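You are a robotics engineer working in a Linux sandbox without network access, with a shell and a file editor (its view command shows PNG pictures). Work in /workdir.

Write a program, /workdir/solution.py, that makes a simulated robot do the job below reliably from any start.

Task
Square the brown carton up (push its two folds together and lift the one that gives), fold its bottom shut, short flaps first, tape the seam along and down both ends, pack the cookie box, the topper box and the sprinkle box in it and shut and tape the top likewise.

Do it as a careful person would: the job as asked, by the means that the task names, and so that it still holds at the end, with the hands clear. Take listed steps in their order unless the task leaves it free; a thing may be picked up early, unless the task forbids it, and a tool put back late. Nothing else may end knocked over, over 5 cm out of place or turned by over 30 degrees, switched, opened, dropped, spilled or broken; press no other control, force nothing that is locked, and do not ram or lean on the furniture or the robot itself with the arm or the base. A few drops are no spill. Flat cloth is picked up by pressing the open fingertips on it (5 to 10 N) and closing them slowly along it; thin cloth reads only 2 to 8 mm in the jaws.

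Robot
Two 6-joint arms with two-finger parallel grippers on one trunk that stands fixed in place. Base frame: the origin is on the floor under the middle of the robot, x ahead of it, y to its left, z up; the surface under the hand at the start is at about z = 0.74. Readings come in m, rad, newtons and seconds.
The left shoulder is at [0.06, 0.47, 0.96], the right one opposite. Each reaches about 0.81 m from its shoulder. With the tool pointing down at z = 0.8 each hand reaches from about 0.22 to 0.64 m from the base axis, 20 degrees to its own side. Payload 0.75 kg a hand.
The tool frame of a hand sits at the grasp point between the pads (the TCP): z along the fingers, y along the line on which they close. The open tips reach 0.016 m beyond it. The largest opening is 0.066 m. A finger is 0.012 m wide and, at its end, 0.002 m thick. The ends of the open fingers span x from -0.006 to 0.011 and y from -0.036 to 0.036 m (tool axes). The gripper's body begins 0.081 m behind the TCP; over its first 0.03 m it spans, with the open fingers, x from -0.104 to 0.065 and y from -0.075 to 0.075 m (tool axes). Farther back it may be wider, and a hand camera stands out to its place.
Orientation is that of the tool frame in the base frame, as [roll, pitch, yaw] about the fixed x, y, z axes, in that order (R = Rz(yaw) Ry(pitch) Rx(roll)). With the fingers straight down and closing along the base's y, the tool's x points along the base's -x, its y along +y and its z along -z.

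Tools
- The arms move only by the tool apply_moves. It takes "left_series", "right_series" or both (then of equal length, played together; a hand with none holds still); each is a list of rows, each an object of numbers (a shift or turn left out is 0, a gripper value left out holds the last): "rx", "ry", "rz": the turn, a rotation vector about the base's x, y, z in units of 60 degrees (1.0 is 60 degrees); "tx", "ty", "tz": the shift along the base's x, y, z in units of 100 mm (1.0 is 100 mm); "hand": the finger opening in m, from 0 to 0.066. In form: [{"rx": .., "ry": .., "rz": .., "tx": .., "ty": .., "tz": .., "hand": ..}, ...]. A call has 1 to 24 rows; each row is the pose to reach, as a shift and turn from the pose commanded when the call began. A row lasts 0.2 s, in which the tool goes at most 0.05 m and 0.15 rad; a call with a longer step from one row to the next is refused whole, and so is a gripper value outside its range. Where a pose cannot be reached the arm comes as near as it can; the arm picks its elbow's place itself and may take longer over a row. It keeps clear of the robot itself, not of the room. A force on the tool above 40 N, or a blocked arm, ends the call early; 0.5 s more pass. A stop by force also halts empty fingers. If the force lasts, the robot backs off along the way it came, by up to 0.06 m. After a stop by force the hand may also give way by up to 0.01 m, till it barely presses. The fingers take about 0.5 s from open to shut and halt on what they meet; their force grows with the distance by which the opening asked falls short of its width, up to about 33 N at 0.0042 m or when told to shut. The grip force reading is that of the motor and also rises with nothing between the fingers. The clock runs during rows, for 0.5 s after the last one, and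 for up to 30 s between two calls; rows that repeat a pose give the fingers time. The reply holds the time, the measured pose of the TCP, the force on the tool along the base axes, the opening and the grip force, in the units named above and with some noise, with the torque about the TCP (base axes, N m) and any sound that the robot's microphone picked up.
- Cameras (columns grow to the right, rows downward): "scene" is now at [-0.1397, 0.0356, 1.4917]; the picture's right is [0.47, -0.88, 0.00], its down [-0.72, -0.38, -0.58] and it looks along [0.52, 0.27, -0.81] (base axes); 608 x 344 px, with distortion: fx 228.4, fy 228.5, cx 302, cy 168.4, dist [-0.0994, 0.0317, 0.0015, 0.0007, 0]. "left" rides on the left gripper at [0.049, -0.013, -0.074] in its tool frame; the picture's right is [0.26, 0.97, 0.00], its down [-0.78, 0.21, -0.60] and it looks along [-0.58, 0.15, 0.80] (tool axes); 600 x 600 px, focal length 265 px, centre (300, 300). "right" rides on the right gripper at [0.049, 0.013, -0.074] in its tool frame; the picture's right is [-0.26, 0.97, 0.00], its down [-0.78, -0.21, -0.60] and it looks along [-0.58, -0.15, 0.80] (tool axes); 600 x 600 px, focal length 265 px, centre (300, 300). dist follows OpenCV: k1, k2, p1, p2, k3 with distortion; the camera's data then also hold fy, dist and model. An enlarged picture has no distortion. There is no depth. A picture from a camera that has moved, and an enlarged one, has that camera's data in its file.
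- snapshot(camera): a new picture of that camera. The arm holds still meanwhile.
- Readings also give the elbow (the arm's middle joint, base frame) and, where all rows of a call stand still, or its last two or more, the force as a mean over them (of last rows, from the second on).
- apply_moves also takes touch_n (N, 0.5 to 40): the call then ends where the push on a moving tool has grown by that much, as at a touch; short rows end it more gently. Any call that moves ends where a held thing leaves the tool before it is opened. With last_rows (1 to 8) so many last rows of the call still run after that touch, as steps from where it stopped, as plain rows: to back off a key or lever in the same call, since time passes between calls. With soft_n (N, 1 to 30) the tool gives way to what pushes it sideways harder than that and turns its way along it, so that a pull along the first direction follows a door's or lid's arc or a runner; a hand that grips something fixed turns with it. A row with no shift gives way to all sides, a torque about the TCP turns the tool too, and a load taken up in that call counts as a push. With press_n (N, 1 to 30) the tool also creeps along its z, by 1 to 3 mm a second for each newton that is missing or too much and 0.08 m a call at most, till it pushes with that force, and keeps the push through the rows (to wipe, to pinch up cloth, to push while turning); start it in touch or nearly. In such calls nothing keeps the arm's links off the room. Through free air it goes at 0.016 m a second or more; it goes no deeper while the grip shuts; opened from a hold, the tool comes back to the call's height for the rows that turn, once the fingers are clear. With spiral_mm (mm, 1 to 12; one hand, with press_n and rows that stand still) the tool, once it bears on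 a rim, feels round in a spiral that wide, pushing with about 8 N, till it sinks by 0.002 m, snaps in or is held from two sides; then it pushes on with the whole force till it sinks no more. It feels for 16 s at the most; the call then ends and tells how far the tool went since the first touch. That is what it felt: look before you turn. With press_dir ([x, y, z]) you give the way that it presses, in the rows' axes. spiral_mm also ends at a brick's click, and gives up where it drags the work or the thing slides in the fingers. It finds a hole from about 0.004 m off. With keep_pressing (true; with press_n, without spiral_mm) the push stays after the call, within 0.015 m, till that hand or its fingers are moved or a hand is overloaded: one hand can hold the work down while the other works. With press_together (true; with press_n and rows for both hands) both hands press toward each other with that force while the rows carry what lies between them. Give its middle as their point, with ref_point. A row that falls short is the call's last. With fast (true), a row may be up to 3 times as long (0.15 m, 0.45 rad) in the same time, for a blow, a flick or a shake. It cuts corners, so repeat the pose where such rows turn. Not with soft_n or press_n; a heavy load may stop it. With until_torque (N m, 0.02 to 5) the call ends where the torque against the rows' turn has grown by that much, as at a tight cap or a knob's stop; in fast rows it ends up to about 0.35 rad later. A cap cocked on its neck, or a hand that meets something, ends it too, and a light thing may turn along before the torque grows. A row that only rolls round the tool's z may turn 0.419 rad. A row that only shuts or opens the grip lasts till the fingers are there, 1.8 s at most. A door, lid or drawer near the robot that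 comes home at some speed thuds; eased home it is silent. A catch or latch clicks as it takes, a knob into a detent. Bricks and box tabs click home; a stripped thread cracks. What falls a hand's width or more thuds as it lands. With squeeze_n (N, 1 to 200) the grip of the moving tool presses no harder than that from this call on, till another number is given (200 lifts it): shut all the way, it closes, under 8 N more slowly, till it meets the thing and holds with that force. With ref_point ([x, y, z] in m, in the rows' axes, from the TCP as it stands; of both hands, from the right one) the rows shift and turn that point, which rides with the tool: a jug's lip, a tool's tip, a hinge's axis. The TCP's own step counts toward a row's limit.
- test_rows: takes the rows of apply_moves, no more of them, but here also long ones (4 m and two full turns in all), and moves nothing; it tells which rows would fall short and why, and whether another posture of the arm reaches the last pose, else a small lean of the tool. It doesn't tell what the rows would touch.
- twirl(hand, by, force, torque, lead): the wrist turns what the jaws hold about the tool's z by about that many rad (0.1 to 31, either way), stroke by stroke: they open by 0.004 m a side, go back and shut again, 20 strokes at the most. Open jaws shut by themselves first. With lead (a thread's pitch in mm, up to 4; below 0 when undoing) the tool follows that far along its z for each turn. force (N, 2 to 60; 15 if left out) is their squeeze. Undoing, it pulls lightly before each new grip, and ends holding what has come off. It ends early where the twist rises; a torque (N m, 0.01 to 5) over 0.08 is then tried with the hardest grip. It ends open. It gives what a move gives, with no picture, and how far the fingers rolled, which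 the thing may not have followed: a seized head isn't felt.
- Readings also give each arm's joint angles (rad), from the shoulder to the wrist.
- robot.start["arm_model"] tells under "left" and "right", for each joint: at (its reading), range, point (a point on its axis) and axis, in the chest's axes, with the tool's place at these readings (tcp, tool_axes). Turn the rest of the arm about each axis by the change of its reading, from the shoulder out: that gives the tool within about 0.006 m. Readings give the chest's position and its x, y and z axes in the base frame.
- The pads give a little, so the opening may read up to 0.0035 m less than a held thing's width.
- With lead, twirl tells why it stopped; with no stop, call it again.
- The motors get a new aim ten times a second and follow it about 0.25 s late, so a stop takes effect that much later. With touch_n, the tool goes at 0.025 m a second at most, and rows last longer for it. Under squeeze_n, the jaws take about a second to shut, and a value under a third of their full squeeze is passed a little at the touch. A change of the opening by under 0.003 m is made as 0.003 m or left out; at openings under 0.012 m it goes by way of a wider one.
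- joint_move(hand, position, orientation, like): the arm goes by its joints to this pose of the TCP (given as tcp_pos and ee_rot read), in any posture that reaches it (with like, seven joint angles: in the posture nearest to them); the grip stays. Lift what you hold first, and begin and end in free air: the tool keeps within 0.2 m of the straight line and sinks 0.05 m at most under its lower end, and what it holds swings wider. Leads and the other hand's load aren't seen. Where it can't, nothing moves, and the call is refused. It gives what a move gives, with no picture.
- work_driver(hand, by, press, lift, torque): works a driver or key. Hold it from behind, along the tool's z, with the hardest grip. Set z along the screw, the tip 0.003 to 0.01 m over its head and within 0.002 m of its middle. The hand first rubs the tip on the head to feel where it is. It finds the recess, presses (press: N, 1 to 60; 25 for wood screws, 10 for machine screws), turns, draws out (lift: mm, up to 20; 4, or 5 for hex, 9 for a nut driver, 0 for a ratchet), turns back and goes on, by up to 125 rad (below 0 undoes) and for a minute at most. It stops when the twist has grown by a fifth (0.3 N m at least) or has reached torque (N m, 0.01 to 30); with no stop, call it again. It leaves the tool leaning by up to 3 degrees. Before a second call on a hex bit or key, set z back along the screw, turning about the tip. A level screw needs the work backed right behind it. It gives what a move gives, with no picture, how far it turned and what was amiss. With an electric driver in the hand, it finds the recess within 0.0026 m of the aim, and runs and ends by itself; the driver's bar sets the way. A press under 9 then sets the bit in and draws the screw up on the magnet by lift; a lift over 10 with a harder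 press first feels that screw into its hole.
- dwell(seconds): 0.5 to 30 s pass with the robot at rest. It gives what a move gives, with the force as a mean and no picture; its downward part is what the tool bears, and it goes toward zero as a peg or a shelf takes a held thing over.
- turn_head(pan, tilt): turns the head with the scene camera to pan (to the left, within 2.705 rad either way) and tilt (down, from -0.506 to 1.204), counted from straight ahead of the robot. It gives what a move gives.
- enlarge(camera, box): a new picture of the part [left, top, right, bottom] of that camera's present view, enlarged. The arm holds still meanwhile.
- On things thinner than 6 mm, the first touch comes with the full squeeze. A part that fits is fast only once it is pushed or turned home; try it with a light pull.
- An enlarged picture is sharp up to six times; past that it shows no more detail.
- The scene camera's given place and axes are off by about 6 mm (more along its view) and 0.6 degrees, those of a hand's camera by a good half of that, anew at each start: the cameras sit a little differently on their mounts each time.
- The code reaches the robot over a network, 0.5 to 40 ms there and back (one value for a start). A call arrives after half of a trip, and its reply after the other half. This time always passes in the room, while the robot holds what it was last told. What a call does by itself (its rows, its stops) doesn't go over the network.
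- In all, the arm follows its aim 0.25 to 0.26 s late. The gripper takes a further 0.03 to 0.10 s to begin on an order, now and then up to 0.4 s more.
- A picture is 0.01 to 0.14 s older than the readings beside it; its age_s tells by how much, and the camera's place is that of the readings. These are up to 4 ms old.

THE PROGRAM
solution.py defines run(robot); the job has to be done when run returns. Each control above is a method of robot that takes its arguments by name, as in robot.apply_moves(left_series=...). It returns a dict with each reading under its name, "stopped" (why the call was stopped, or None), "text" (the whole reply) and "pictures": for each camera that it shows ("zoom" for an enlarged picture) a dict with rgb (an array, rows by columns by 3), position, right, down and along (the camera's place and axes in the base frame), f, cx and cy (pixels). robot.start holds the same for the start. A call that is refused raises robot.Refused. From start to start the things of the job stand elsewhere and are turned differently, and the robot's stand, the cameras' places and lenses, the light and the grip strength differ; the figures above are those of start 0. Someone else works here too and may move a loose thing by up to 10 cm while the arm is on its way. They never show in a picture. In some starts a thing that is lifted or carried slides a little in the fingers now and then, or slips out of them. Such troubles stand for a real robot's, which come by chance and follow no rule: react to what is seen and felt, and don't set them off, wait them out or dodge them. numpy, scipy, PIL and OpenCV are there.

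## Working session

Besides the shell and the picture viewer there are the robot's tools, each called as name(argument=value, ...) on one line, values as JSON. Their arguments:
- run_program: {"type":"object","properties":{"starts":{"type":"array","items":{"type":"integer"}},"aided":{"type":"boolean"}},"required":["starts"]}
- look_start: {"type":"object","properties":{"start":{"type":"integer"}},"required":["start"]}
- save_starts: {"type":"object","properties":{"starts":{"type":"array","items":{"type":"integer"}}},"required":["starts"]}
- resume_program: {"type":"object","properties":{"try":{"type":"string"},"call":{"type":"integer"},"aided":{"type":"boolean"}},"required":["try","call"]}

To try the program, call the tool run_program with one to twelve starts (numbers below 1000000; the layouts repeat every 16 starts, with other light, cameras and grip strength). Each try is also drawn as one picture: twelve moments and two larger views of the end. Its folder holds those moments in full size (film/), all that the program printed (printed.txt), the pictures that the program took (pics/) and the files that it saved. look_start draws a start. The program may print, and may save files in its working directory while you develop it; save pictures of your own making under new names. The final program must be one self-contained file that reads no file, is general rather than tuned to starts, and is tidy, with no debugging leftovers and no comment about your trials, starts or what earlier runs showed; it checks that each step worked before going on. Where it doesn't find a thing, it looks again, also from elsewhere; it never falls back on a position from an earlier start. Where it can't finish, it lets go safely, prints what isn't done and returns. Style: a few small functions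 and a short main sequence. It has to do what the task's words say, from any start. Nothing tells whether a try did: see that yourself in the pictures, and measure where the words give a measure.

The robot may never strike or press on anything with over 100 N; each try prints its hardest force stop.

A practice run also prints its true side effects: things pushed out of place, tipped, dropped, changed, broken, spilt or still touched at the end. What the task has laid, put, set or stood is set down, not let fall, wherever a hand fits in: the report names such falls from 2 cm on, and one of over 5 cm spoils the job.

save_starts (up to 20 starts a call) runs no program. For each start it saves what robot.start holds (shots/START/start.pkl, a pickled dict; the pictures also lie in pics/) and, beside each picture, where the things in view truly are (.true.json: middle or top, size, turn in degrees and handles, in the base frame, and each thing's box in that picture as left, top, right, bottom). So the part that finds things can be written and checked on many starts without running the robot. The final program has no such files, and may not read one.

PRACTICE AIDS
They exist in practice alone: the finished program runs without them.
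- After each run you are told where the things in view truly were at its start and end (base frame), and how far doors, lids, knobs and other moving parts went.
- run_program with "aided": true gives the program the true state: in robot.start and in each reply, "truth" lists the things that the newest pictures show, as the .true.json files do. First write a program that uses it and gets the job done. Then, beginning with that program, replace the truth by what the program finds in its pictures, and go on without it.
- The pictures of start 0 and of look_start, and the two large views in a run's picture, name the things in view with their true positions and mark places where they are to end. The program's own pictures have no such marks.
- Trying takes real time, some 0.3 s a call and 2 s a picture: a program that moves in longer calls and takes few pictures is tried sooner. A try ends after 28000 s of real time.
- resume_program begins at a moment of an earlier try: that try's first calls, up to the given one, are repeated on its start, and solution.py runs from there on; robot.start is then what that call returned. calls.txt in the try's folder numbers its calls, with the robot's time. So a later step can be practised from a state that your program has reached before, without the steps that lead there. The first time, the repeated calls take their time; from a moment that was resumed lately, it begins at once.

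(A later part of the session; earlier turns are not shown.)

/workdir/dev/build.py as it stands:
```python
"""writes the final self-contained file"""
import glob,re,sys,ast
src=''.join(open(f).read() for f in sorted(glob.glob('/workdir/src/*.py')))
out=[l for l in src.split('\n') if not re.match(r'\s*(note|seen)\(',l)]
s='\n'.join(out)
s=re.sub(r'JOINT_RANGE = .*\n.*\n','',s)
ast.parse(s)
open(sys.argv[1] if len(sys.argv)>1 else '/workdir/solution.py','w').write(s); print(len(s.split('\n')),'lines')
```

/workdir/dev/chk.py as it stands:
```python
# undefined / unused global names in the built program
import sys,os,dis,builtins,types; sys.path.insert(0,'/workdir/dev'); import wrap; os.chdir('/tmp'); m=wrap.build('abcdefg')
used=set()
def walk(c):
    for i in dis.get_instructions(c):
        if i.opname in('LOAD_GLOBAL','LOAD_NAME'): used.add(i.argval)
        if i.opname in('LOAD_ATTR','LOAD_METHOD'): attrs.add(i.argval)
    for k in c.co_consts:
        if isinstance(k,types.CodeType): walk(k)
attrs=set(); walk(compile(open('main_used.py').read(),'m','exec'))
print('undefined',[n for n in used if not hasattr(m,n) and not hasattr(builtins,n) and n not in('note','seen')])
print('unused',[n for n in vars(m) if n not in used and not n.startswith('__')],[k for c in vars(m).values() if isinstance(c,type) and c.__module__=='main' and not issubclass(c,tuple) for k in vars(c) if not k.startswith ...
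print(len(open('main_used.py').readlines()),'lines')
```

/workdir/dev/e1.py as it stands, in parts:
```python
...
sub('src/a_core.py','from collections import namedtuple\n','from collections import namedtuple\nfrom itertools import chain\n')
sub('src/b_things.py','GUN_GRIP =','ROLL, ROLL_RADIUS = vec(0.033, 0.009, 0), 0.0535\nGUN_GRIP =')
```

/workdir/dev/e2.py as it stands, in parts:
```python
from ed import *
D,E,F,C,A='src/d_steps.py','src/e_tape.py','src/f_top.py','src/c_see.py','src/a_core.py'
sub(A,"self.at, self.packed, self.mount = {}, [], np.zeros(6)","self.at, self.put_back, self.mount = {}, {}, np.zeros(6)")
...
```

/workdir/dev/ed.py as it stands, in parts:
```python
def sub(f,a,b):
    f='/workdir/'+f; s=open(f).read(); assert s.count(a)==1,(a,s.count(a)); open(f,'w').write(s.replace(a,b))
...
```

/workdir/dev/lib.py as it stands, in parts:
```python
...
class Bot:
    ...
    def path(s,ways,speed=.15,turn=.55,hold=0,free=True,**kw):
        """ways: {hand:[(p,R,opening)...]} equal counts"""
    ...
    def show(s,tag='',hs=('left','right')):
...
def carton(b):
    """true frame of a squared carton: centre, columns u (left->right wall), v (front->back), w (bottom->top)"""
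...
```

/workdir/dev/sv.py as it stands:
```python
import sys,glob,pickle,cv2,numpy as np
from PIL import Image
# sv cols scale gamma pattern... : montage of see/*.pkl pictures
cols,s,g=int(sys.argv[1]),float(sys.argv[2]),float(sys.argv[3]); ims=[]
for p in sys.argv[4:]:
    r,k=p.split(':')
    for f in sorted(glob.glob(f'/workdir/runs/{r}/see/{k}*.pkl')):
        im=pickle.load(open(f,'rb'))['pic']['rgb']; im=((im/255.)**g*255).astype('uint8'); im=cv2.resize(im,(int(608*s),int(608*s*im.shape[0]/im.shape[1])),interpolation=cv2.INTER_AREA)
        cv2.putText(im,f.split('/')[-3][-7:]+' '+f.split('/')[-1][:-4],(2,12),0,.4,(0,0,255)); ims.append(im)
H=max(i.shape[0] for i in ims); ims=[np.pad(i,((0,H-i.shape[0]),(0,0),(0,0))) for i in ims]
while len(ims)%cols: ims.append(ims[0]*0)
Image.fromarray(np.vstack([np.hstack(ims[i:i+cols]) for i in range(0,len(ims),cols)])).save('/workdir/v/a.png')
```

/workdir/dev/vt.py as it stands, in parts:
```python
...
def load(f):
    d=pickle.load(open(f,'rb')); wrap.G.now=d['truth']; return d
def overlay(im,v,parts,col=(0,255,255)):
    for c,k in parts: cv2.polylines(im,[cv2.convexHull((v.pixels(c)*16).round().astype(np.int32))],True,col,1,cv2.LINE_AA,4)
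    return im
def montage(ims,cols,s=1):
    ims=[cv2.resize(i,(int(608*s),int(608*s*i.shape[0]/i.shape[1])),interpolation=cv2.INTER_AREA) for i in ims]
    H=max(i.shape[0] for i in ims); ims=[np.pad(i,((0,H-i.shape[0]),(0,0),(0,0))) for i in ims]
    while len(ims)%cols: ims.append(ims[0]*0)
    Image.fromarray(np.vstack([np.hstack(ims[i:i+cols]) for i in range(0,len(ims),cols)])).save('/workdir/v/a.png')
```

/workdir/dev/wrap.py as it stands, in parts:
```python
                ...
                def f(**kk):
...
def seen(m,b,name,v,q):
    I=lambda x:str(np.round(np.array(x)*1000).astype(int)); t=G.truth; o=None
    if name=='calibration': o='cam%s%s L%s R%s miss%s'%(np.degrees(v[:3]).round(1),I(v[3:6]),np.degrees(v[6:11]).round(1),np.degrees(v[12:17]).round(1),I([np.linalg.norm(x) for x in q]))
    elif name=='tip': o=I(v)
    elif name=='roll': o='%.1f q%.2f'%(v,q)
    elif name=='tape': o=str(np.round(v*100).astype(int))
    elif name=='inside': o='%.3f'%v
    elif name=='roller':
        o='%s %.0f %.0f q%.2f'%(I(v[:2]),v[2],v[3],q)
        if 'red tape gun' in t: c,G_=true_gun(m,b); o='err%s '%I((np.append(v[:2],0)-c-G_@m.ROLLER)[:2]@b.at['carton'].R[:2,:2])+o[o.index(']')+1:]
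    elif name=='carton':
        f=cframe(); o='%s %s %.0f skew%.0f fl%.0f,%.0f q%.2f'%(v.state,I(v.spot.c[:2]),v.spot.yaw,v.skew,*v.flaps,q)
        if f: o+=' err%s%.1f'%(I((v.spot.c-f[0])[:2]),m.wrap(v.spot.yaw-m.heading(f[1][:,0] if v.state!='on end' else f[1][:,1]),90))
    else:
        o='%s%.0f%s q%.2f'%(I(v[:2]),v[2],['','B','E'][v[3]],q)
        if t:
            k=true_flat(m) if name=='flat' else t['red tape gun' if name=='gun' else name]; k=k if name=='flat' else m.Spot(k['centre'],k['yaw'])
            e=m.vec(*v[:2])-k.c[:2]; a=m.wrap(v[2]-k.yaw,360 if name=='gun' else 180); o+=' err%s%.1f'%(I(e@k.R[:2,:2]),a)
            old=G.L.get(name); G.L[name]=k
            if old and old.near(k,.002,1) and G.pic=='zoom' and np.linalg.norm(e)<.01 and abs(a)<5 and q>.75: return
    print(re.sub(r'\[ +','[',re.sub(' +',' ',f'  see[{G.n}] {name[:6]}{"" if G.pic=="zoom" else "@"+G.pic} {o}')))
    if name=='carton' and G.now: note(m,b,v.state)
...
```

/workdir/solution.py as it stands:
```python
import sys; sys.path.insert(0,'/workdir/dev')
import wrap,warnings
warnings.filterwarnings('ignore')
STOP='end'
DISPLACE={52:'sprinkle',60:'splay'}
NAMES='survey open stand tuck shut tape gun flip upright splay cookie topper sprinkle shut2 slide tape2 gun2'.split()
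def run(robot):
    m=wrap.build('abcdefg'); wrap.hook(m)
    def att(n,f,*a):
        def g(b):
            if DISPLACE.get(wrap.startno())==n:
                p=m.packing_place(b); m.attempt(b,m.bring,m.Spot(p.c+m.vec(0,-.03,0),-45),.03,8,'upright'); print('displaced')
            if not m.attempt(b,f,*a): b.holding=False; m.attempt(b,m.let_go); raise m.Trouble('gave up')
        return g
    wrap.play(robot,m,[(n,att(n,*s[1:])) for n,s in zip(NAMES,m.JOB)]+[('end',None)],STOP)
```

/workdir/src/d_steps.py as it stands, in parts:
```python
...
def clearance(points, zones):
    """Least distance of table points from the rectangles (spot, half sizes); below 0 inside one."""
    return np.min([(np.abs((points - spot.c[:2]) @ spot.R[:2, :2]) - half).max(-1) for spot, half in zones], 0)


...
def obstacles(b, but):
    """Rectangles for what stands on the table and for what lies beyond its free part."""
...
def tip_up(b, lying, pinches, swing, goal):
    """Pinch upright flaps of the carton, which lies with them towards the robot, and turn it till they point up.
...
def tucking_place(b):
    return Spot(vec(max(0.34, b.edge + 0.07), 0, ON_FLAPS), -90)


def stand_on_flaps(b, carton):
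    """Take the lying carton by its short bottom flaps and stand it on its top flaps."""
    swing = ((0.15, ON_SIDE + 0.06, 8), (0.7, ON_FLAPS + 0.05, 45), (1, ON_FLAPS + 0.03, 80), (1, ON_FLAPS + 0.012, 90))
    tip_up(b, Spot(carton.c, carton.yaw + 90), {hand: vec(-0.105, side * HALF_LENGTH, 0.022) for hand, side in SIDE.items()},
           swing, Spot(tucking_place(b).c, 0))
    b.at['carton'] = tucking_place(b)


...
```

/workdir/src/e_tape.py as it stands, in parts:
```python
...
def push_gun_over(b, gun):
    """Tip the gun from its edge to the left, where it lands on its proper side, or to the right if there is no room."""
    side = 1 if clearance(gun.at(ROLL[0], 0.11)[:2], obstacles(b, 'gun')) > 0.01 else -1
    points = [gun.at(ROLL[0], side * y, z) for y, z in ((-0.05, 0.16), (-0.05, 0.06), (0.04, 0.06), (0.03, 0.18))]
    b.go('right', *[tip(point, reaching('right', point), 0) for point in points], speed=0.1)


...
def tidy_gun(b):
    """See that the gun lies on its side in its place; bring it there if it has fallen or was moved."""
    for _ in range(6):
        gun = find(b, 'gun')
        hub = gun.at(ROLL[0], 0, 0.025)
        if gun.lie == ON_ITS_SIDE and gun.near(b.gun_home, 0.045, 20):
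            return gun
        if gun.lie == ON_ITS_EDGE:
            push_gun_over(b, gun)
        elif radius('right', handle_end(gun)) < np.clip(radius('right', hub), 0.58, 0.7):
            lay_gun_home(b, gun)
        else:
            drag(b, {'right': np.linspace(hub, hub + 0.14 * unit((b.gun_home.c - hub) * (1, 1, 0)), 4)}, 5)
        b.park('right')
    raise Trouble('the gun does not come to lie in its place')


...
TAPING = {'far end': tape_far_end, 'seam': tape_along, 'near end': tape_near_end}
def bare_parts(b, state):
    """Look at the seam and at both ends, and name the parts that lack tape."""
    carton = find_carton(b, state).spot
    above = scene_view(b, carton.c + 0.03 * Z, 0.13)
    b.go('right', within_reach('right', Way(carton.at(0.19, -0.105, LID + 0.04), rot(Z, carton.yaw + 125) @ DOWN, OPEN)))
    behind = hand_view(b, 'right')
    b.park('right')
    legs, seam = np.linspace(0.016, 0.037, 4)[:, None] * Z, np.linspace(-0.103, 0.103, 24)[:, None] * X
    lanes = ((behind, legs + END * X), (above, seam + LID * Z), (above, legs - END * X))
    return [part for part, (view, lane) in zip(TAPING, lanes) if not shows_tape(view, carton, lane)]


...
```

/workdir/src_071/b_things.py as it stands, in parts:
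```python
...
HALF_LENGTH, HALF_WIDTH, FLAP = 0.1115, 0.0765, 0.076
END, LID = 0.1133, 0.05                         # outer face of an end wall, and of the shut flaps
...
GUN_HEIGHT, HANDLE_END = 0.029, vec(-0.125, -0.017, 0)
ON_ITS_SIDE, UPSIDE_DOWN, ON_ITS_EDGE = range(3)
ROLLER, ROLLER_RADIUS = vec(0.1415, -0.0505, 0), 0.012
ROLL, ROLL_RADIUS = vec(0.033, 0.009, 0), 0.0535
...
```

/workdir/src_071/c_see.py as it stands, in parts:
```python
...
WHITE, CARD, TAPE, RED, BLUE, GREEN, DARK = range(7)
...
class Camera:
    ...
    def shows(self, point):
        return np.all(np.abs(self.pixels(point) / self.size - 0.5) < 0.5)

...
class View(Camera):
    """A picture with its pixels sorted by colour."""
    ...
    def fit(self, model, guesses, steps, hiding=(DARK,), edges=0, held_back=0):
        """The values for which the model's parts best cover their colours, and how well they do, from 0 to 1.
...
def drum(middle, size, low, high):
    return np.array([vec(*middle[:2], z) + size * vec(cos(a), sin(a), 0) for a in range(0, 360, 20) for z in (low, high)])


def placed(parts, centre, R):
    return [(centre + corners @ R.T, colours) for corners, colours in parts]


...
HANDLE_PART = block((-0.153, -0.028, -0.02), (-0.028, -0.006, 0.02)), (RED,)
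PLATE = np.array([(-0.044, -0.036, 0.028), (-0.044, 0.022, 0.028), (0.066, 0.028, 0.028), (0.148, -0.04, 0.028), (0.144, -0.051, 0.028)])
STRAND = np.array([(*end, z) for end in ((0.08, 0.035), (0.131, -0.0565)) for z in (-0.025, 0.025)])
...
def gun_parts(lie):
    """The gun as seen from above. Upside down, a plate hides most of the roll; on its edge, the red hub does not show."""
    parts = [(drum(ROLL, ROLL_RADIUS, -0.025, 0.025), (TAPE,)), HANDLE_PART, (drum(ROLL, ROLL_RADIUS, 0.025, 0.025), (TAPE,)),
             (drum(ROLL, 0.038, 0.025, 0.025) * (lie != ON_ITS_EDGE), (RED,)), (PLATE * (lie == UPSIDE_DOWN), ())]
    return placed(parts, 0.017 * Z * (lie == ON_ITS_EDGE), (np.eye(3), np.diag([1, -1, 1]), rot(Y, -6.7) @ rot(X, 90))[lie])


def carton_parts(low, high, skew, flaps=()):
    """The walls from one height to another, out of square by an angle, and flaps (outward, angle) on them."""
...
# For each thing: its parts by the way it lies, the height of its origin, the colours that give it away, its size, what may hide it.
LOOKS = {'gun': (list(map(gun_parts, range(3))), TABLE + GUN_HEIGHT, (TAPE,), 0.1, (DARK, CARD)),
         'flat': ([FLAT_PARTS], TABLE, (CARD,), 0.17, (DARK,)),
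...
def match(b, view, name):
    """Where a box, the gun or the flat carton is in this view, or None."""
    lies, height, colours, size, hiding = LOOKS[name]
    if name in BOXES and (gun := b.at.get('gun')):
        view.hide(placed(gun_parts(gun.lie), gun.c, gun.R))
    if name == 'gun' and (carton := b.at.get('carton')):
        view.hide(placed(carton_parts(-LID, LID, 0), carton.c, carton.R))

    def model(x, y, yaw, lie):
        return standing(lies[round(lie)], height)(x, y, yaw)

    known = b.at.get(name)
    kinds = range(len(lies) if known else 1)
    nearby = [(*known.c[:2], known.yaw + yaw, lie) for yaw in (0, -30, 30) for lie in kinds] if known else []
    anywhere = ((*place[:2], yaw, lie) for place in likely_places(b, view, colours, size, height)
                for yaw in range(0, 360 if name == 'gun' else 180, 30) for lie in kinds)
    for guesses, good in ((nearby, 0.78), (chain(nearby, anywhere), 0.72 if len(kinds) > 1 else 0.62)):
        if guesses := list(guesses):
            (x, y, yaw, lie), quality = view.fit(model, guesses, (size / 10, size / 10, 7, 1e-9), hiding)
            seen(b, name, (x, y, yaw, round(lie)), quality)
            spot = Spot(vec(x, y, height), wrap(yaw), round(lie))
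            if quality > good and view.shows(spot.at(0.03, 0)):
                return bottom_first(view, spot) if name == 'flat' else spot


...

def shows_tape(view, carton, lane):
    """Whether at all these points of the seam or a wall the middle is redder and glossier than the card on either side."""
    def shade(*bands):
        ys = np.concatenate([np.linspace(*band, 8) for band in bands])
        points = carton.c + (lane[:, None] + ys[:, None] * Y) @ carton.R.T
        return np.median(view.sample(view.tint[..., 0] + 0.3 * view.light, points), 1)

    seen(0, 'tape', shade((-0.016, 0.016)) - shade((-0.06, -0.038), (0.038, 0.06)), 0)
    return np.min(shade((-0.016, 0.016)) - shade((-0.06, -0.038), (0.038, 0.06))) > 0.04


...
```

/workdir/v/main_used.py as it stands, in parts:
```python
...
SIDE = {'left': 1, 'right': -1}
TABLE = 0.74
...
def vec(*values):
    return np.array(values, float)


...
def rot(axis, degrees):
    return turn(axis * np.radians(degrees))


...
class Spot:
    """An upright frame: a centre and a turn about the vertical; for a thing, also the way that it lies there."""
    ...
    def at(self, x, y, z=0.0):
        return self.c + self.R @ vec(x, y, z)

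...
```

```bash
cd /workdir; grep -n -B6 -A10 "does not reach" runs/073_start24/log.txt | cut -c1-260; grep -n "tape@" runs/073_start39/log.txt
```

```text
38- see[66] carton tube [393 161] -83 skew1 fl-0,-0 q0.99 err[-1 -1]-0.3
39-[66 102s] tube: Bw92 lt1 lw88 c=[394 162 819] y17 t90 
40-  ?? 67 left elbow 0.534 [0.268 0.318 1.011]
41-  !! 68 None {'left hand out of reach, approached as far as the arm can': "row 3 (row 3: the arm would meet the robot's body; short by 0.003 m and 0.0 rad)"}
42-  !! 69 None {'left hand out of reach, approached as far as the arm can': "row 1 (row 1: the arm would meet the robot's body; short by 0.015 m and 0.0 rad)"}
43-  !! 70 None {'left hand out of reach, approached as far as the arm can': "row 1 (row 1: the arm would meet the robot's body; short by 0.024 m and 0.0 rad)"}
44:Trouble: a hand does not reach its place
45-[70 110s] trouble: Bw91 lt1 lw89 rb-2 rw89 c=[392 164 819] y-24 t90 l[0 0 0]w3 r[-1 -1 -1]w3 
46-  ?? 77 left elbow 0.533 [0.268 0.284 1.007]
47- see[78] carton tube [384 153] -87 skew7 fl0,-0 q0.99 err[-2 1]0.2
48-[78 119s] tube: Bb-1 Bw96 lb-1 lt1 lw84 c=[386 152 819] y-3 t90 
49-  ?? 79 left elbow 0.532 [0.272 0.33  1.015]
50-  !! 80 None {'left hand out of reach, approached as far as the arm can': "row 4 (row 4: the arm would meet the robot's body; short by 0.013 m and 0.0 rad)"}
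51-  !! 81 None {'left hand out of reach, approached as far as the arm can': "row 1 (row 1: the arm would meet the robot's body; short by 0.021 m and 0.0 rad)"}
52:Trouble: a hand does not reach its place
53-[81 126s] trouble: Bb-1 Bw91 fb1 ft1 lb1 lt1 lw89 rb-1 rw89 c=[384 156 819] y-95 t90 l[0 0 0]w3 r[-2 -3 -2]w3 
54-  !! 82 None {'left hand out of reach, approached as far as the arm can': "row 1 (row 1: the arm would meet the robot's body; short by 0.007 m and 0.017 rad)"}
55-  !! 83 None {'left hand out of reach, approached as far as the arm can': "row 1 (row 1: the arm would meet the robot's body; short by 0.007 m and 0.0 rad)"}
56-  !! 84 None {'left hand out of reach, approached as far as the arm can': "row 1 (row 1: the arm would meet the robot's body; short by 0.007 m and 0.0 rad)"}
57-  ?? 90 left elbow 0.542 [0.269 0.285 1.007]
58- see[91] carton tube [401 151] -88 skew6 fl-0,-0 q0.99 err[-1 -1]-0.2
59-[91 137s] tube: Bb-1 Bw96 lt1 lw84 c=[402 152 819] y-20 t90 
60-  ?? 92 left elbow 0.532 [0.276 0.31  1.008]
61-[94 143s] pinched: Bb-1 Bw90 fb1 ft1 lb1 lt1 lw90 rw90 c=[404 153 819] y-82 t90 l[-1 1 1]w3 r[-2 -2 -1]w3 
62-[95 147s] swung: Bb-1 Bw90 fb1 ft1 lt1 lw90 rb-1 rw90 c=[345 0 874] y-91 t1 l[4 1 3]w3 r[4 0 3]w3 
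96: see[184] tape@right [9 10 10 10]
97: see[184] tape@right [16 16 15 15 14 15 15 15 15 15 15 15 15 15 15 15 14 14 14 15 14 15 14 14]
98: see[184] tape@right [12 13 13 12]
211: see[382] tape@right [11 11 11 12]
212: see[382] tape@right [14 14 15 10 0 0 0 0 14 15 15 15 15 14 15 15 15 14 14 14 14 15 14 15]
213: see[382] tape@right [13 12 12 12]
235: see[426] tape@right [11 12 12 12]
236: see[426] tape@right [15 14 15 15 15 14 14 14 14 15 15 15 14 14 14 15 15 14 14 14 15 15 15 15]
237: see[426] tape@right [12 12 13 12]
```

```bash
cd /workdir; ls runs/073_start39/see | grep -E "^3(7|8)"; python dev/sv.py 2 1 0.8 073_start61:470 073_start61:471 073_start61:472 073_start39:379 073_start39:380; sed -n 30,40p runs/073_start24/log.txt | cut -c1-200; grep -n -B8 -A6 "left the tool" runs/073_start61/log.txt | cut -c1-220
```

```text
378_tape2_z.pkl
379_tape2_z.pkl
381_tape2_r.pkl
383_tape2_z.pkl
386_tape2_z.pkl
[55 82s] opened 35: Bw143 lw37 c=[417 82 790] y0 t90 l[-4 0 -1]w0 r[-5 -1 -5]w0 spread -1.2
[56 84s] opened 65: Bw110 lw70 c=[413 111 819] y16 t90 l[1 1 1]w0 r[-1 -2 -5]w0 
[58 87s] opened 95: Bw75 lw105 c=[395 157 822] y6 t90 l[-1 -5 3]w0 r[-5 2 0]w36 
[59 89s] alone: Bw76 lw104 c=[394 159 816] y-91 t90 l[0 0 2]w0 r[1 -3 1]w37 
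[61 96s] overbent: Bw45 lt1 lw135 c=[390 198 796] y-130 t90 l[0 0 0]w0 r[1 -4 -3]w35 
 see[65] carton tube [393 162] -83 skew2 fl0,0 q0.99 err[-1 0]0.0
[65 102s] tube: Bw92 lt1 lw88 c=[394 162 819] y17 t90 
== stand call 65 t=102 rt=270
 see[66] carton tube [393 161] -83 skew1 fl-0,-0 q0.99 err[-1 -1]-0.3
[66 102s] tube: Bw92 lt1 lw88 c=[394 162 819] y17 t90 
  ?? 67 left elbow 0.534 [0.268 0.318 1.011]
211-[407 754s] slid: Bb90 Bt89 Bw88 fb90 ft90 lb90 lt91 lw92 rb90 rt90 rw92 c=[501 -13 790] y-43 t0 l[-1 1 -1]w60 r[-1 0 1]w0 
212- see[410] carton top shut [504 -13] -43 skew0 fl-0,-0 q0.97 err[2 0]0.3
213-[410 758s] top shut: Bb90 Bt89 Bw88 fb90 ft90 lb90 lt91 lw92 rb90 rt90 rw92 c=[501 -13 790] y-43 t0 l[-1 1 -1]w60 
214-== tape2 call 410 t=758 rt=2637
215- see[411] carton top shut [503 -13] -43 skew0 fl0,0 q0.95 err[2 0]-0.1
216-[411 758s] top shut: Bb90 Bt89 Bw88 fb90 ft90 lb90 lt91 lw92 rb90 rt90 rw92 c=[501 -13 790] y-43 t0 l[-1 1 -1]w60 
217-[419 769s] gun gripped: Bb90 Bt89 Bw88 fb90 ft90 lb90 lt91 rb90 rt90 rw92 c=[502 -13 790] y-43 t0 l[0 1 -1]w60 r[1 -2 0]w23 
218-[420 772s] reared: Bb90 Bt89 Bw88 fb90 ft90 lb90 lt91 rb90 rt90 rw92 c=[502 -13 790] y-43 t0 l[0 1 -1]w60 r[-2 3 1]w22 
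219:  !! 422 stopped in row 4 (right hand): the held thing left the tool; the commanded pose is now the measured one {}
220:Trouble: stopped in row 4 (right hand): the held thing left the tool; the commanded pose is now the measured one
221-[422 777s] trouble: Bb90 Bt87 Bw88 fb90 ft89 lb90 lt91 lw92 rb90 rt90 rw92 c=[502 -13 790] y-43 t0 l[0 0 0]w60 r[0 0 0]w0 
222- see[426] carton top shut [504 -14] -43 skew-0 fl-0,0 q0.94 err[2 -1]-0.4
223-[426 781s] top shut: Bb90 Bt85 Bw88 fb90 ft88 lb90 lt91 lw92 rb90 rt90 rw92 c=[502 -13 790] y-43 t0 l[0 0 -1]w60 
224- see[428] gun [606 -52]-8 q0.00 err[-75 198]41.3
225- see[428] gun [676 -266]143E q0.87 err[133 111]-167.7
226- see[432] gun [609 -259]141E q0.61 err[6 3]1.0
```

View /workdir/v/a.png

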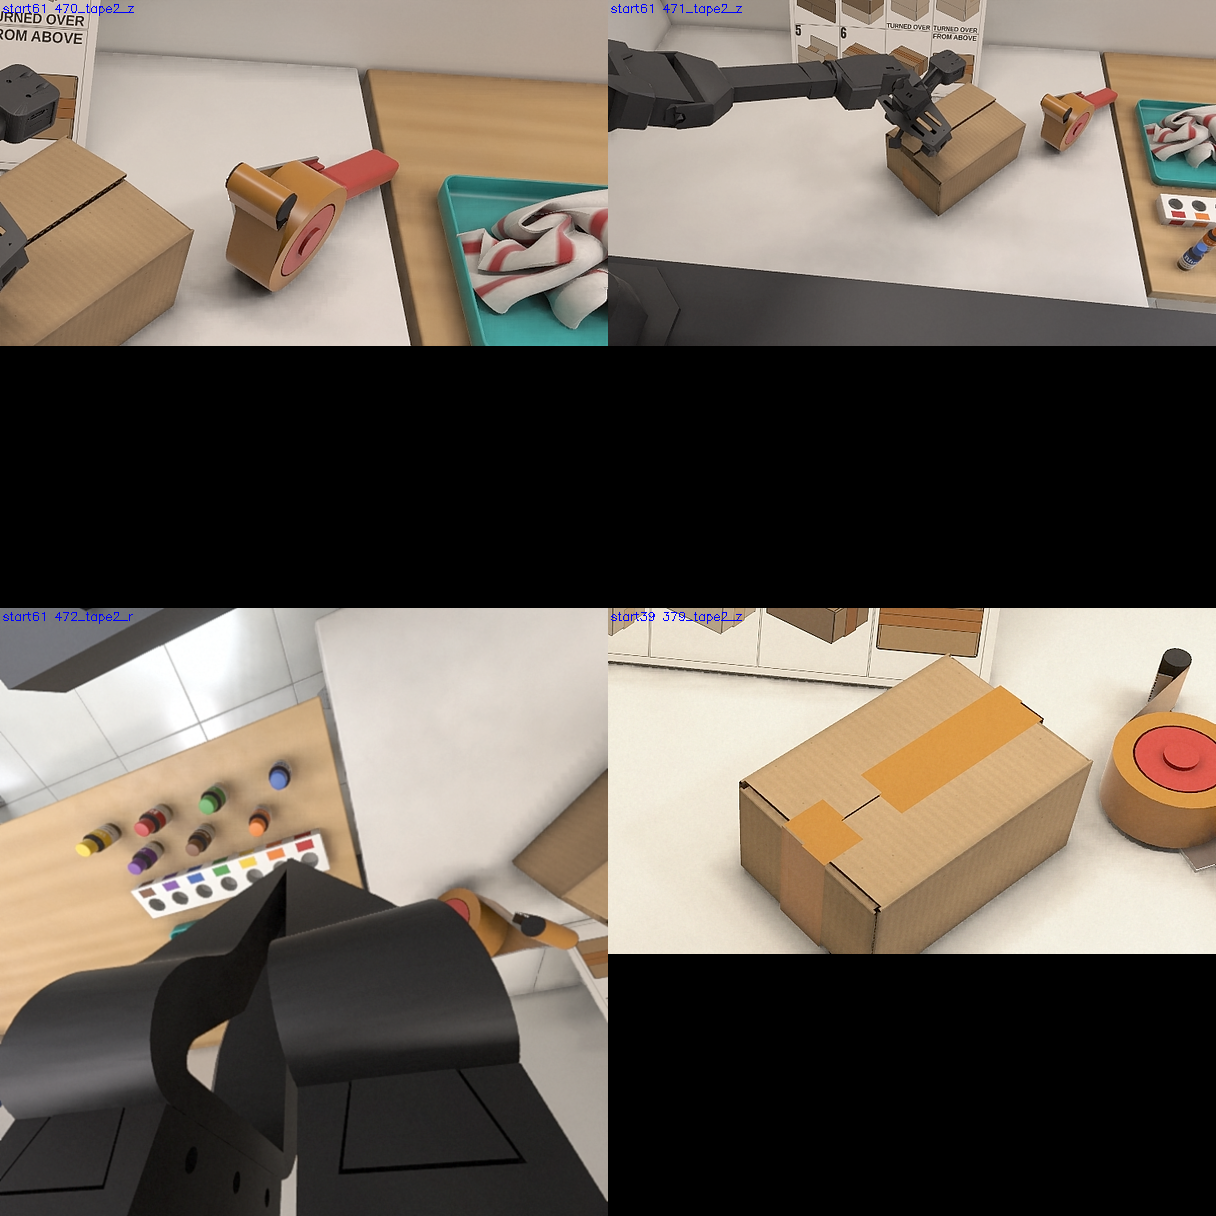

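```bash
cd /workdir; for r in runs/07[013]_* runs/06[89]_*; do echo -n "${r:5} "; grep -A2 "== stand" $r/log.txt | grep -m1 "see.*tube" | cut -c1-70 | tr '\n' ' '; awk '/== stand/,/== tuck/' $r/log.txt | grep -c "out of reach"; done 2>/dev/null | awk 'NF>3' | head -70; cat dev/dry1.py | head -60
```

```text
071_start13  see[57] carton tube [416 209] -92 skew2 fl0,-0 q0.99 err[4 0]-0.3 0
071_start24  see[57] carton tube [425 164] -90 skew3 fl0,0 q0.99 err[-2 0]0.1 0
071_start29  see[57] carton tube [420 192] -94 skew4 fl-0,-0 q0.98 err[-3 -4]-0.3 0
071_start39  see[69] carton tube [421 159] -89 skew3 fl0,0 q0.99 err[-3 5]0.4 0
071_start42  see[89] carton tube [427 166] -93 skew3 fl0,0 q0.97 err[1 2]0.3 0
071_start44  see[57] carton tube [416 157] -93 skew3 fl-0,-0 q0.99 err[-2 5]0.4 0
071_start47  see[57] carton tube [415 166] -89 skew4 fl0,0 q0.98 err[0 3]0.6 0
071_start50  see[71] carton tube [421 167] -93 skew2 fl0,-0 q0.99 err[1 2]0.1 0
071_start51  see[69] carton tube [423 152] -88 skew2 fl0,0 q0.86 err[-1 4]-0.2 0
071_start52  see[63] carton tube [422 156] -93 skew3 fl-0,-0 q0.99 err[0 -2]0.0 0
071_start53  see[63] carton tube [418 163] -91 skew3 fl0,0 q0.99 err[8 1]0.6 0
071_start54  see[63] carton tube [420 167] -97 skew3 fl-0,-0 q0.99 err[8 3]0.0 0
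073_start13  see[60] carton tube [423 198] -92 skew2 fl0,0 q0.99 err[4 -2]-0.1 0
073_start24  see[66] carton tube [393 161] -83 skew1 fl-0,-0 q0.99 err[-1 -1]-0.3 8
073_start39  see[72] carton tube [417 157] -94 skew2 fl0,0 q0.99 err[-2 0]-0.1 0
073_start46  see[72] carton tube [410 158] -91 skew3 fl0,0 q0.98 err[11 1]0.4 0
073_start48  see[60] carton tube [418 156] -95 skew3 fl0,0 q0.99 err[1 0]-0.5 0
073_start50  see[65] carton tube [419 165] -91 skew3 fl-0,-0 q0.99 err[1 2]0.6 0
073_start52  see[66] carton tube [421 153] -92 skew3 fl0,0 q0.99 err[-2 -2]-0.4 0
073_start57  see[60] carton tube [423 157] -93 skew3 fl-0,-0 q0.99 err[-3 -2]-0.3 0
073_start58  see[78] carton tube [423 160] -89 skew3 fl0,-0 q0.97 err[-1 2]0.3 0
073_start60  see[60] carton tube [413 163] -94 skew3 fl0,0 q0.99 err[-1 5]0.9 0
073_start61  see[60] carton tube [422 197] -92 skew3 fl-0,-0 q0.99 err[4 -2]-0.2 0
073_start63  see[59] carton tube [415 161] -90 skew2 fl0,0 q0.97 err[2 4]0.4 0
069_start22  see[83] carton tube [420 164] -95 skew3 fl-0,0 q0.98 err[6 0]0.5 0
069_start24  see[63] carton tube [426 160] -90 skew2 fl0,0 q0.99 err[-1 0]-0.1 0
069_start29  see[69] carton tube [422 197] -93 skew4 fl-0,0 q0.98 err[-5 -1]-0.5 0
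069_start34  see[63] carton tube [419 166] -91 skew3 fl0,0 q0.98 err[0 1]0.2 0
069_start39  see[69] carton tube [424 166] -91 skew3 fl0,-0 q0.99 err[-3 4]0.4 0
069_start42  see[75] carton tube [424 169] -89 skew2 fl0,0 q0.97 err[1 3]0.4 0
069_start44  see[57] carton tube [414 161] -92 skew3 fl0,0 q0.99 err[-2 5]0.6 0
069_start46  see[69] carton tube [423 166] -90 skew3 fl0,0 q0.97 err[9 1]0.0 0
069_start47  see[57] carton tube [416 173] -88 skew3 fl-0,-0 q0.98 err[0 3]0.5 0
069_start49  see[57] carton tube [413 166] -90 skew2 fl0,-0 q0.98 err[4 2]0.1 0
from dry import *
def top(b):
    return m.taping_place(b)
def seal(b): W.gap['g']=.022; b.bare=list(m.TAPING); m.seal(b,'x'); W.gap.clear()
cases('splay',m.packing_place,m.splay_long_flaps)
def st(b): b.splay=45; m.shut_top(b)
cases('shut_top',m.packing_place,st,.022,7)
cases('shut_bottom',m.work_place,m.shut_bottom,.012)
cases('tape',m.work_place,seal,.012)
cases('tape2',top,seal,.007,3)
report()
```

```bash
cd /workdir; cp -r src src_073; cat > /tmp/e.py <<'EOF'
from ed import *
sub('b_things.py',"ON_ITS_SIDE, UPSIDE_DOWN, ON_ITS_EDGE = range(3)","ON_ITS_SIDE, UPSIDE_DOWN, ON_ITS_EDGE, ON_ITS_BACK = range(4)")
sub('c_see.py','''    """The gun as seen from above. Upside down, a plate hides most of the roll; on its edge, the red hub does not show."""
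    parts = [(drum(ROLL, ROLL_RADIUS, -0.025, 0.025), (TAPE,)), HANDLE_PART, (drum(ROLL, ROLL_RADIUS, 0.025, 0.025), (TAPE,)),
             (drum(ROLL, 0.038, 0.025, 0.025) * (lie != ON_ITS_EDGE), (RED,)), (PLATE * (lie == UPSIDE_DOWN), ())]
    return placed(parts, 0.017 * Z * (lie == ON_ITS_EDGE), (np.eye(3), np.diag([1, -1, 1]), rot(Y, -6.7) @ rot(X, 90))[lie])
''','''    """The gun as seen from above. Upside down, a plate hides most of the roll; when it stands, the red hub need not show."""
    stands = lie >= ON_ITS_EDGE
    parts = [(drum(ROLL, ROLL_RADIUS, -0.025, 0.025), (TAPE,)), HANDLE_PART, (drum(ROLL, ROLL_RADIUS, 0.025, 0.025), (TAPE,)),
             (drum(ROLL, 0.038, 0.025, 0.025) * (not stands), (RED,)), (PLATE * (lie == UPSIDE_DOWN), ()),
             (drum(ROLL, 0.038, 0.025, 0.025) * stands, (RED, TAPE)), (STRAND * (lie == ON_ITS_BACK), (TAPE,))]
    turned = np.eye(3), np.diag([1, -1, 1]), rot(Y, -6.7) @ rot(X, 90), rot(Y, -21) @ rot(X, -90)
    return placed(parts, (0, 0, 0.017, 0.021)[lie] * Z, turned[lie])
''')
sub('c_see.py',"list(map(gun_parts, range(3)))","list(map(gun_parts, range(4)))")
sub('c_see.py','''def shows_tape(view, carton, lane):''','''def carton_in(view, carton):
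    """The shut carton's place as it shows in this view."""
    parts = carton_parts(TABLE - carton.c[2], LID, 0) + carton_parts(LID, LID, 0)
    (*centre, yaw), _ = view.fit(lambda x, y, z, yaw: placed(parts, vec(x, y, z), rot(Z, yaw)), [(*carton.c, carton.yaw)],
                                 (0.005, 0.005, 0.005, 2), edges=3, held_back=(15, 15, 30, 30))
    return Spot(centre, yaw)


def shows_tape(view, carton, lane):''')
sub('e_tape.py','''    lanes = ((behind, legs + END * X), (above, seam + LID * Z), (above, legs - END * X))
    return [part for part, (view, lane) in zip(TAPING, lanes) if not shows_tape(view, carton, lane)]
''','''    lanes = ((behind, carton_in(behind, carton), legs + END * X), (above, carton, seam + LID * Z), (above, carton, legs - END * X))
    return [part for part, lane in zip(TAPING, lanes) if not shows_tape(*lane)]
''')
sub('e_tape.py','''    """Tip the gun from its edge to the left, where it lands on its proper side, or to the right if there is no room."""
    side = 1 if clearance(gun.at(ROLL[0], 0.11)[:2], obstacles(b, 'gun')) > 0.01 else -1
''','''    """Tip the standing gun over so that it lands on its proper side, or the other way if there is no room."""
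    landing = (ROLL[0], 0.11) if gun.lie == ON_ITS_EDGE else (0.1, -0.14)
    side = np.sign(landing[1] * (clearance(gun.at(*landing)[:2], obstacles(b, 'gun')) - 0.01))
''')
sub('e_tape.py',"        if gun.lie == ON_ITS_EDGE:\n            push","        if gun.lie >= ON_ITS_EDGE:\n            push")
sub('d_steps.py','''    tip_up(b, Spot(carton.c, carton.yaw + 90), {hand: vec(-0.105, side * HALF_LENGTH, 0.022) for hand, side in SIDE.items()},
           swing, Spot(tucking_place(b).c, 0))
''','''    lying = Spot(carton.c, carton.yaw + 90)
    deeper = np.clip(0.305 - min(lying.at(-0.105, y)[0] for y in (-HALF_LENGTH, HALF_LENGTH)), 0, 0.02)     # clear of the robot's base
    tip_up(b, lying, {hand: vec(deeper - 0.105, side * HALF_LENGTH, 0.022 + deeper / 2) for hand, side in SIDE.items()},
           swing, Spot(tucking_place(b).c, 0))
''')
EOF
cd dev; PYTHONPATH=. python /tmp/e.py; sed -i "s/\['','B','E'\]/['','B','E','K']/" wrap.py; cd ..; python dev/chk.py
grep -l "see.* gun.*[0-9][EB] q0.[789]" runs/*/log.txt | head -20
cat > /tmp/q3.py <<'EOF'
import sys,re,types; sys.path.insert(0,'/workdir/dev')
from vt import *
from multiprocessing import Pool
def job(f):
    d=load(f); v=m.View(d['pic'],d['mount']['scene']); out=[]
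    b=types.SimpleNamespace(at={k:m.Spot(*x) for k,x in d['at'].items()},right_end=-.35)
    m.seen=lambda b,n,val,q:out.append((np.round(val,3),round(q,2)))
    t0=time.time(); s=m.match(b,v,'gun'); im=d['pic']['rgb'].copy()
    if s: overlay(im,v,m.placed(m.gun_parts(s.lie),s.c,s.R))
    t=d['truth'].get('red tape gun',{})
    return f'{f[5:16]} {f.split("/")[-1][:9]} {out} true {t.get("centre")} {t.get("yaw")} {time.time()-t0:.1f}s',im
fs=[g for a in sys.argv[1:] for g in glob.glob('runs/%s/see/%s_*z.pkl'%tuple(a.split(':')))]
R=Pool(2).map(job,fs)
for o,_ in R: print(o)
montage([r[1] for r in R],3,.66)
EOF
python /tmp/q3.py 073_start61:428 073_start61:432 073_start61:433 073_start61:470 073_start61:471 073_start61:476
```

```text
undefined []
unused ['JOINT_RANGE', 'run'] []
1820 lines
runs/068_start39/log.txt
runs/068_start45/log.txt
runs/069_start47/log.txt
runs/069_start55/log.txt
runs/069_start59/log.txt
runs/073_start61/log.txt
073_start61 428_tape2 [(array([ 0.606, -0.052, -7.731,  0.   ]), np.float64(0.0)), (array([  0.675,  -0.262, 147.685,   2.   ]), np.float64(0.87))] true None None 4.3s
073_start61 432_tape2 [(array([  0.609,  -0.259, 140.954,   2.   ]), np.float64(0.61)), (array([  0.609,  -0.259, 140.833,   2.   ]), np.float64(0.61))] true None None 6.8s
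073_start61 433_tape2 [(array([  0.714,  -0.284, 102.61 ,   1.   ]), np.float64(0.66)), (array([  0.606,  -0.256, 141.811,   2.   ]), np.float64(0.62))] true None None 4.1s
073_start61 470_tape2 [(array([  0.609,  -0.258, 141.261,   2.   ]), np.float64(0.61)), (array([  0.609,  -0.258, 141.261,   2.   ]), np.float64(0.61))] true [0.616, -0.26, 0.789] 140.0 6.8s
073_start61 471_tape2 [(array([  0.714,  -0.286, 102.712,   1.   ]), np.float64(0.66)), (array([  0.609,  -0.257, 141.081,   2.   ]), np.float64(0.63))] true [0.616, -0.26, 0.789] 140.0 4.4s
073_start61 476_tape2 [(array([  0.608,  -0.259, 141.274,   2.   ]), np.float64(0.62)), (array([  0.61 ,  -0.259, 141.179,   2.   ]), np.float64(0.62))] true [0.616, -0.26, 0.789] 140.0 4.3sTraceback (most recent call last):
  File "/tmp/e.py", line 2, in <module>
    sub('b_things.py',"ON_ITS_SIDE, UPSIDE_DOWN, ON_ITS_EDGE = range(3)","ON_ITS_SIDE, UPSIDE_DOWN, ON_ITS_EDGE, ON_ITS_BACK = range(4)")
    ~~~^^^^^^^^^^^^^^^^^^^^^^^^^^^^^^^^^^^^^^^^^^^^^^^^^^^^^^^^^^^^^^^^^^^^^^^^^^^^^^^^^^^^^^^^^^^^^^^^^^^^^^^^^^^^^^^^^^^^^^^^^^^^^^^^^^
  File "/workdir/dev/ed.py", line 2, in sub
    f='/workdir/'+f; s=open(f).read(); assert s.count(a)==1,(a,s.count(a)); open(f,'w').write(s.replace(a,b))
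                       ~~~~^^^
FileNotFoundError: [Errno 2] No such file or directory: '/workdir/b_things.py'
```

View /workdir/v/a.png

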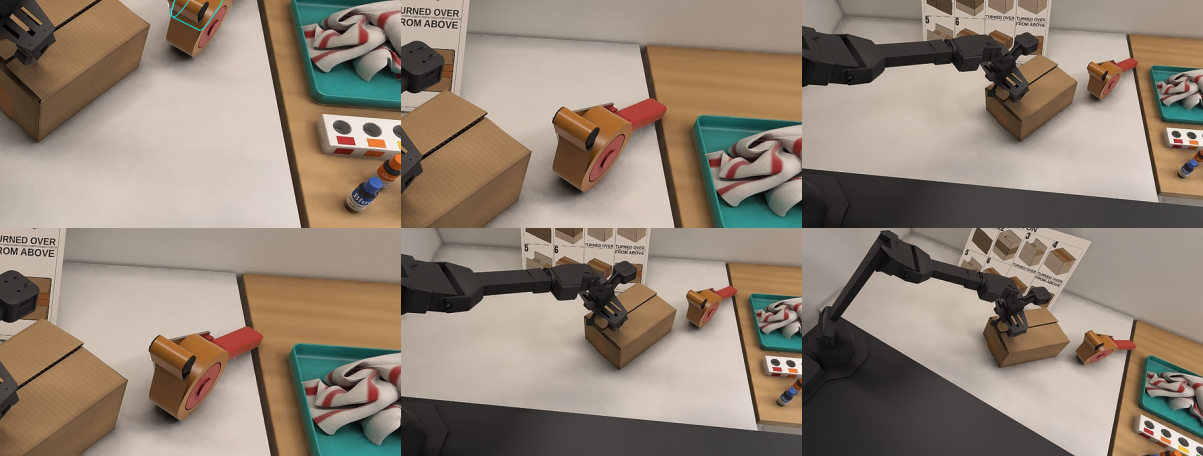

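```bash
cd /workdir; sed -i "s#^sub('#sub('src/#" /tmp/e.py; cat >> /tmp/e.py <<'EOF'
sub('src/c_see.py',"if quality > good and view.shows(spot.at(0.03, 0)):","if quality > good and view.shows(spot.at(0.03, 0)) and view.shows(spot.at(-0.7 * size, 0)):")
EOF
cd dev; PYTHONPATH=. python /tmp/e.py; cd ..; python dev/chk.py
for r in 068_start39 068_start45 069_start47 069_start55 069_start59; do grep -H "see.* gun .*[0-9][EB] q0.[789]" runs/$r/log.txt | cut -c6-100 | head -4; done
python /tmp/q3.py 073_start61:428 073_start61:432 073_start61:433 073_start61:470 073_start61:471 073_start61:476
```

```text
undefined []
unused ['JOINT_RANGE', 'run'] []
1834 lines
068_start39/log.txt: see[91] gun [1166 -75]185E q0.99 err[-641 18]-25.8
068_start39/log.txt: see[102] gun [604 -393]223B q0.73 err[5 1]12.0
068_start39/log.txt: see[109] gun [603 -279]195B q0.71 err[-3 -2]4.0
068_start39/log.txt: see[123] gun [425 -187]-6B q0.88 err[85 -13]178.0
068_start45/log.txt: see[35] gun [219 -194]174B q0.82 err[-190 45]174.9
068_start45/log.txt: see[46] gun [168 -198]176B q0.80 err[-190 45]176.3
068_start45/log.txt: see[57] gun [169 -197]175B q0.80 err[-191 44]176.1
069_start47/log.txt: see[187] gun [449 -323]-29B q0.92 err[2 4]0.9
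069_start55/log.txt: see[35] gun [561 -301]22B q0.86 err[-5 2]-1.7
069_start55/log.txt: see[73] gun [426 -242]-92B q0.85 err[6 5]13.3
069_start55/log.txt: see[73] gun [414 -241]247E q0.91 err[8 -7]-7.6
069_start59/log.txt: see[35] gun [452 -357]8B q0.86 err[-5 0]-1.3
069_start59/log.txt: see[133] gun [594 -390]155B q0.94 err[6 11]-0.4
069_start59/log.txt: see[140] gun [477 -329]166B q0.82 err[6 7]2.6
073_start61 428_tape2 [(array([ 0.606, -0.052, -7.731,  0.   ]), np.float64(0.0)), (array([  0.632,  -0.257, 145.944,   3.   ]), np.float64(0.64))] true None None 7.3s
073_start61 432_tape2 [(array([  0.619,  -0.265, 138.464,   3.   ]), np.float64(0.81))] true None None 0.9s
073_start61 433_tape2 [(array([  0.62 ,  -0.264, 138.414,   3.   ]), np.float64(0.81))] true None None 0.6s
073_start61 470_tape2 [(array([  0.618,  -0.265, 136.745,   3.   ]), np.float64(0.81))] true [0.616, -0.26, 0.789] 140.0 0.9s
073_start61 471_tape2 [(array([  0.621,  -0.265, 139.982,   3.   ]), np.float64(0.82))] true [0.616, -0.26, 0.789] 140.0 0.5s
073_start61 476_tape2 [(array([  0.618,  -0.265, 136.119,   3.   ]), np.float64(0.79))] true [0.616, -0.26, 0.789] 140.0 0.6s
```

View /workdir/v/a.png

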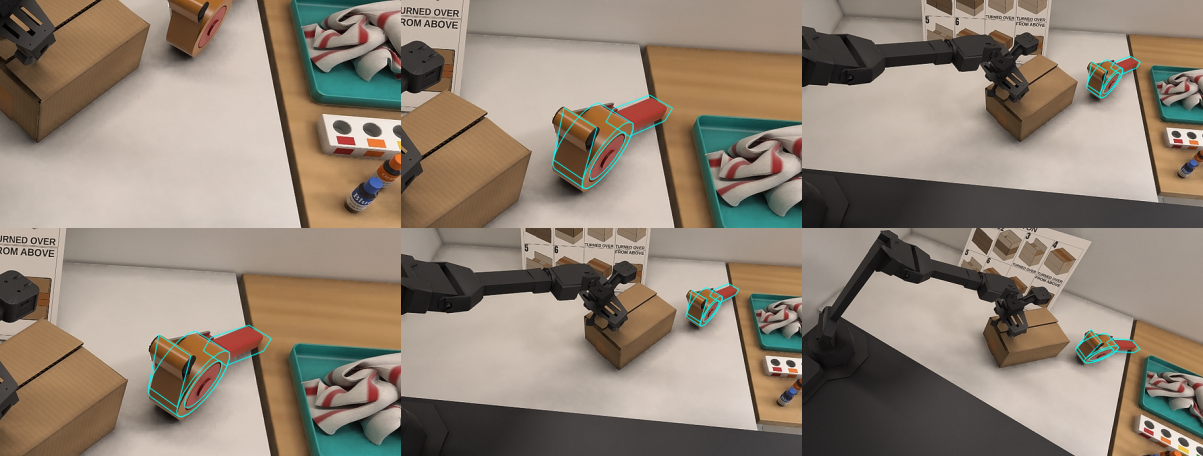

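```bash
cd /workdir; python /tmp/q3.py 069_start55:073 069_start55:035 069_start47:187 069_start59:133 069_start59:140 068_start39:102 068_start39:109 | cut -c1-230; cd dev; python dry1.py | tail -20; python build.py; cd ..; python -c "
import importlib.util,sys
s=importlib.util.spec_from_file_location('x','/workdir/solution.py'); m=importlib.util.module_from_spec(s); s.loader.exec_module(m); print(m.run)"; grep -nE "note\(|seen\(" solution.py
```

```text
069_start55 073_tidy0 [(array([  0.426,  -0.242, -91.695,   1.   ]), np.float64(0.85)), (array([  0.416,  -0.241, 252.962,   3.   ]), np.float64(0.85))] true [0.423, -0.235, 0.792] -105.0 8.6s
069_start55 035_tidy_ [(array([ 0.561, -0.301, 22.318,  1.   ]), np.float64(0.86))] true [0.566, -0.301, 0.767] 24.0 1.1s
069_start47 187_gun_z [(array([  0.449,  -0.323, -29.134,   1.   ]), np.float64(0.92))] true [0.446, -0.325, 0.767] -30.0 1.2s
069_start59 133_tidy2 [(array([  0.567,  -0.347, 146.92 ,   2.   ]), np.float64(0.4)), (array([  0.593,  -0.39 , 155.057,   1.   ]), np.float64(0.94))] true [0.604, -0.383, 0.767] 155.0 10.8s
069_start59 140_tidy2 [(array([  0.477,  -0.329, 165.59 ,   1.   ]), np.float64(0.82))] true [0.485, -0.324, 0.767] 163.0 0.9s
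068_start39 102_tidy0 [(array([   1.186,   -0.075, -174.808,    0.   ]), np.float64(0.0)), (array([  0.6  ,  -0.385, 215.463,   1.   ]), np.float64(0.72))] true [0.608, -0.39, 0.767] -149.0 6.7s
068_start39 109_tidy0 [(array([   0.767,   -0.484, -210.235,    2.   ]), np.float64(0.0)), (array([  0.593,  -0.277, 193.834,   1.   ]), np.float64(0.83))] true [0.6, -0.281, 0.767] -169.0 10.5s
1784 lines
<function run at 0x7f94d3927e20>
Traceback (most recent call last):
  File "/workdir/dev/dry1.py", line 9, in <module>
    cases('tape',m.work_place,seal,.012)
    ~~~~~^^^^^^^^^^^^^^^^^^^^^^^^^^^^^^^
  File "/workdir/dev/dry.py", line 40, in cases
    b=bench(edge,gun); p=place(b); b.at['carton']=m.Spot(p.c+m.vec(dx,dy,0),p.yaw+da); W.step,W.tag,W.case=step,'',(edge,gun[1],dx,dy,da); f(b)
                                                                                                                                           ~^^^
  File "/workdir/dev/dry1.py", line 4, in seal
    def seal(b): W.gap['g']=.022; b.bare=list(m.TAPING); m.seal(b,'x'); W.gap.clear()
                                                         ~~~~~~^^^^^^^
  File "main_used.py", line 1552, in seal
    b.bare = bare_parts(b, state)
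             ~~~~~~~~~~^^^^^^^^^^
  File "main_used.py", line 1529, in bare_parts
    lanes = ((behind, carton_in(behind, carton), legs + END * X), (above, carton, seam + LID * Z), (above, carton, legs - END * X))
                      ~~~~~~~~~^^^^^^^^^^^^^^^^
  File "main_used.py", line 716, in carton_in
    (*centre, yaw), _ = view.fit(lambda x, y, z, yaw: placed(parts, vec(x, y, z), rot(Z, yaw)), [(*carton.c, carton.yaw)],
                        ^^^^^^^^
AttributeError: 'NoneType' object has no attribute 'fit'
```

```bash
cd /workdir; python /tmp/q3.py 069_start55:073 068_start39:102 >/dev/null; cp v/a.png v/b.png; grep -A12 "see\[73\]" runs/069_start55/log.txt | cut -c1-160 | head -20; grep -n "hand_view" dev/dry.py | head
```

```text
 see[73] gun [426 -242]-92B q0.85 err[6 5]13.3
 see[73] gun [414 -241]247E q0.91 err[8 -7]-7.6
 see[74] gun [483 -66]79B q0.68 err[-179 14]-176.3
 see[74] gun [429 -61]89 q0.66 err[-169 -39]-165.7
  !! 76 stopped in row 7 (right hand): the force on the tool passed its limit at 45 N (the readings are from after the stop); th {}
Trouble: stopped in row 7 (right hand): the force on the tool passed its limit at 45 N (the readings are from after the stop); the commanded pose is now the mea
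[76 156s] trouble: Bw178 lw2 c=[395 -45 748] y-17 t90 r[0 0 0]w55 
 see[83] gun [420 -61]91 q0.68 err[-171 -39]-165.5
 see[83] gun [421 -61]91 q0.69 err[-171 -38]-165.9
  !! 85 stopped in row 7 (right hand): the force on the tool passed its limit at 46 N (the readings are from after the stop); th {}
Trouble: stopped in row 7 (right hand): the force on the tool passed its limit at 46 N (the readings are from after the stop); the commanded pose is now the mea
[85 174s] trouble: Bw178 lw2 c=[395 -45 748] y-17 t90 r[0 0 0]w55 
 see[92] gun [417 -61]91 q0.69 err[-172 -32]-168.3
 see[92] gun [417 -61]91 q0.69 err[-172 -32]-168.3
33:m.find=lambda b,n:b.at[n]; m.close_look=lambda b,h,n:b.at[n]; m.seen_inside=lambda *a:True; m.scene_view=m.hand_view=lambda *a:None; m.shows_tape=lambda *a:True
```

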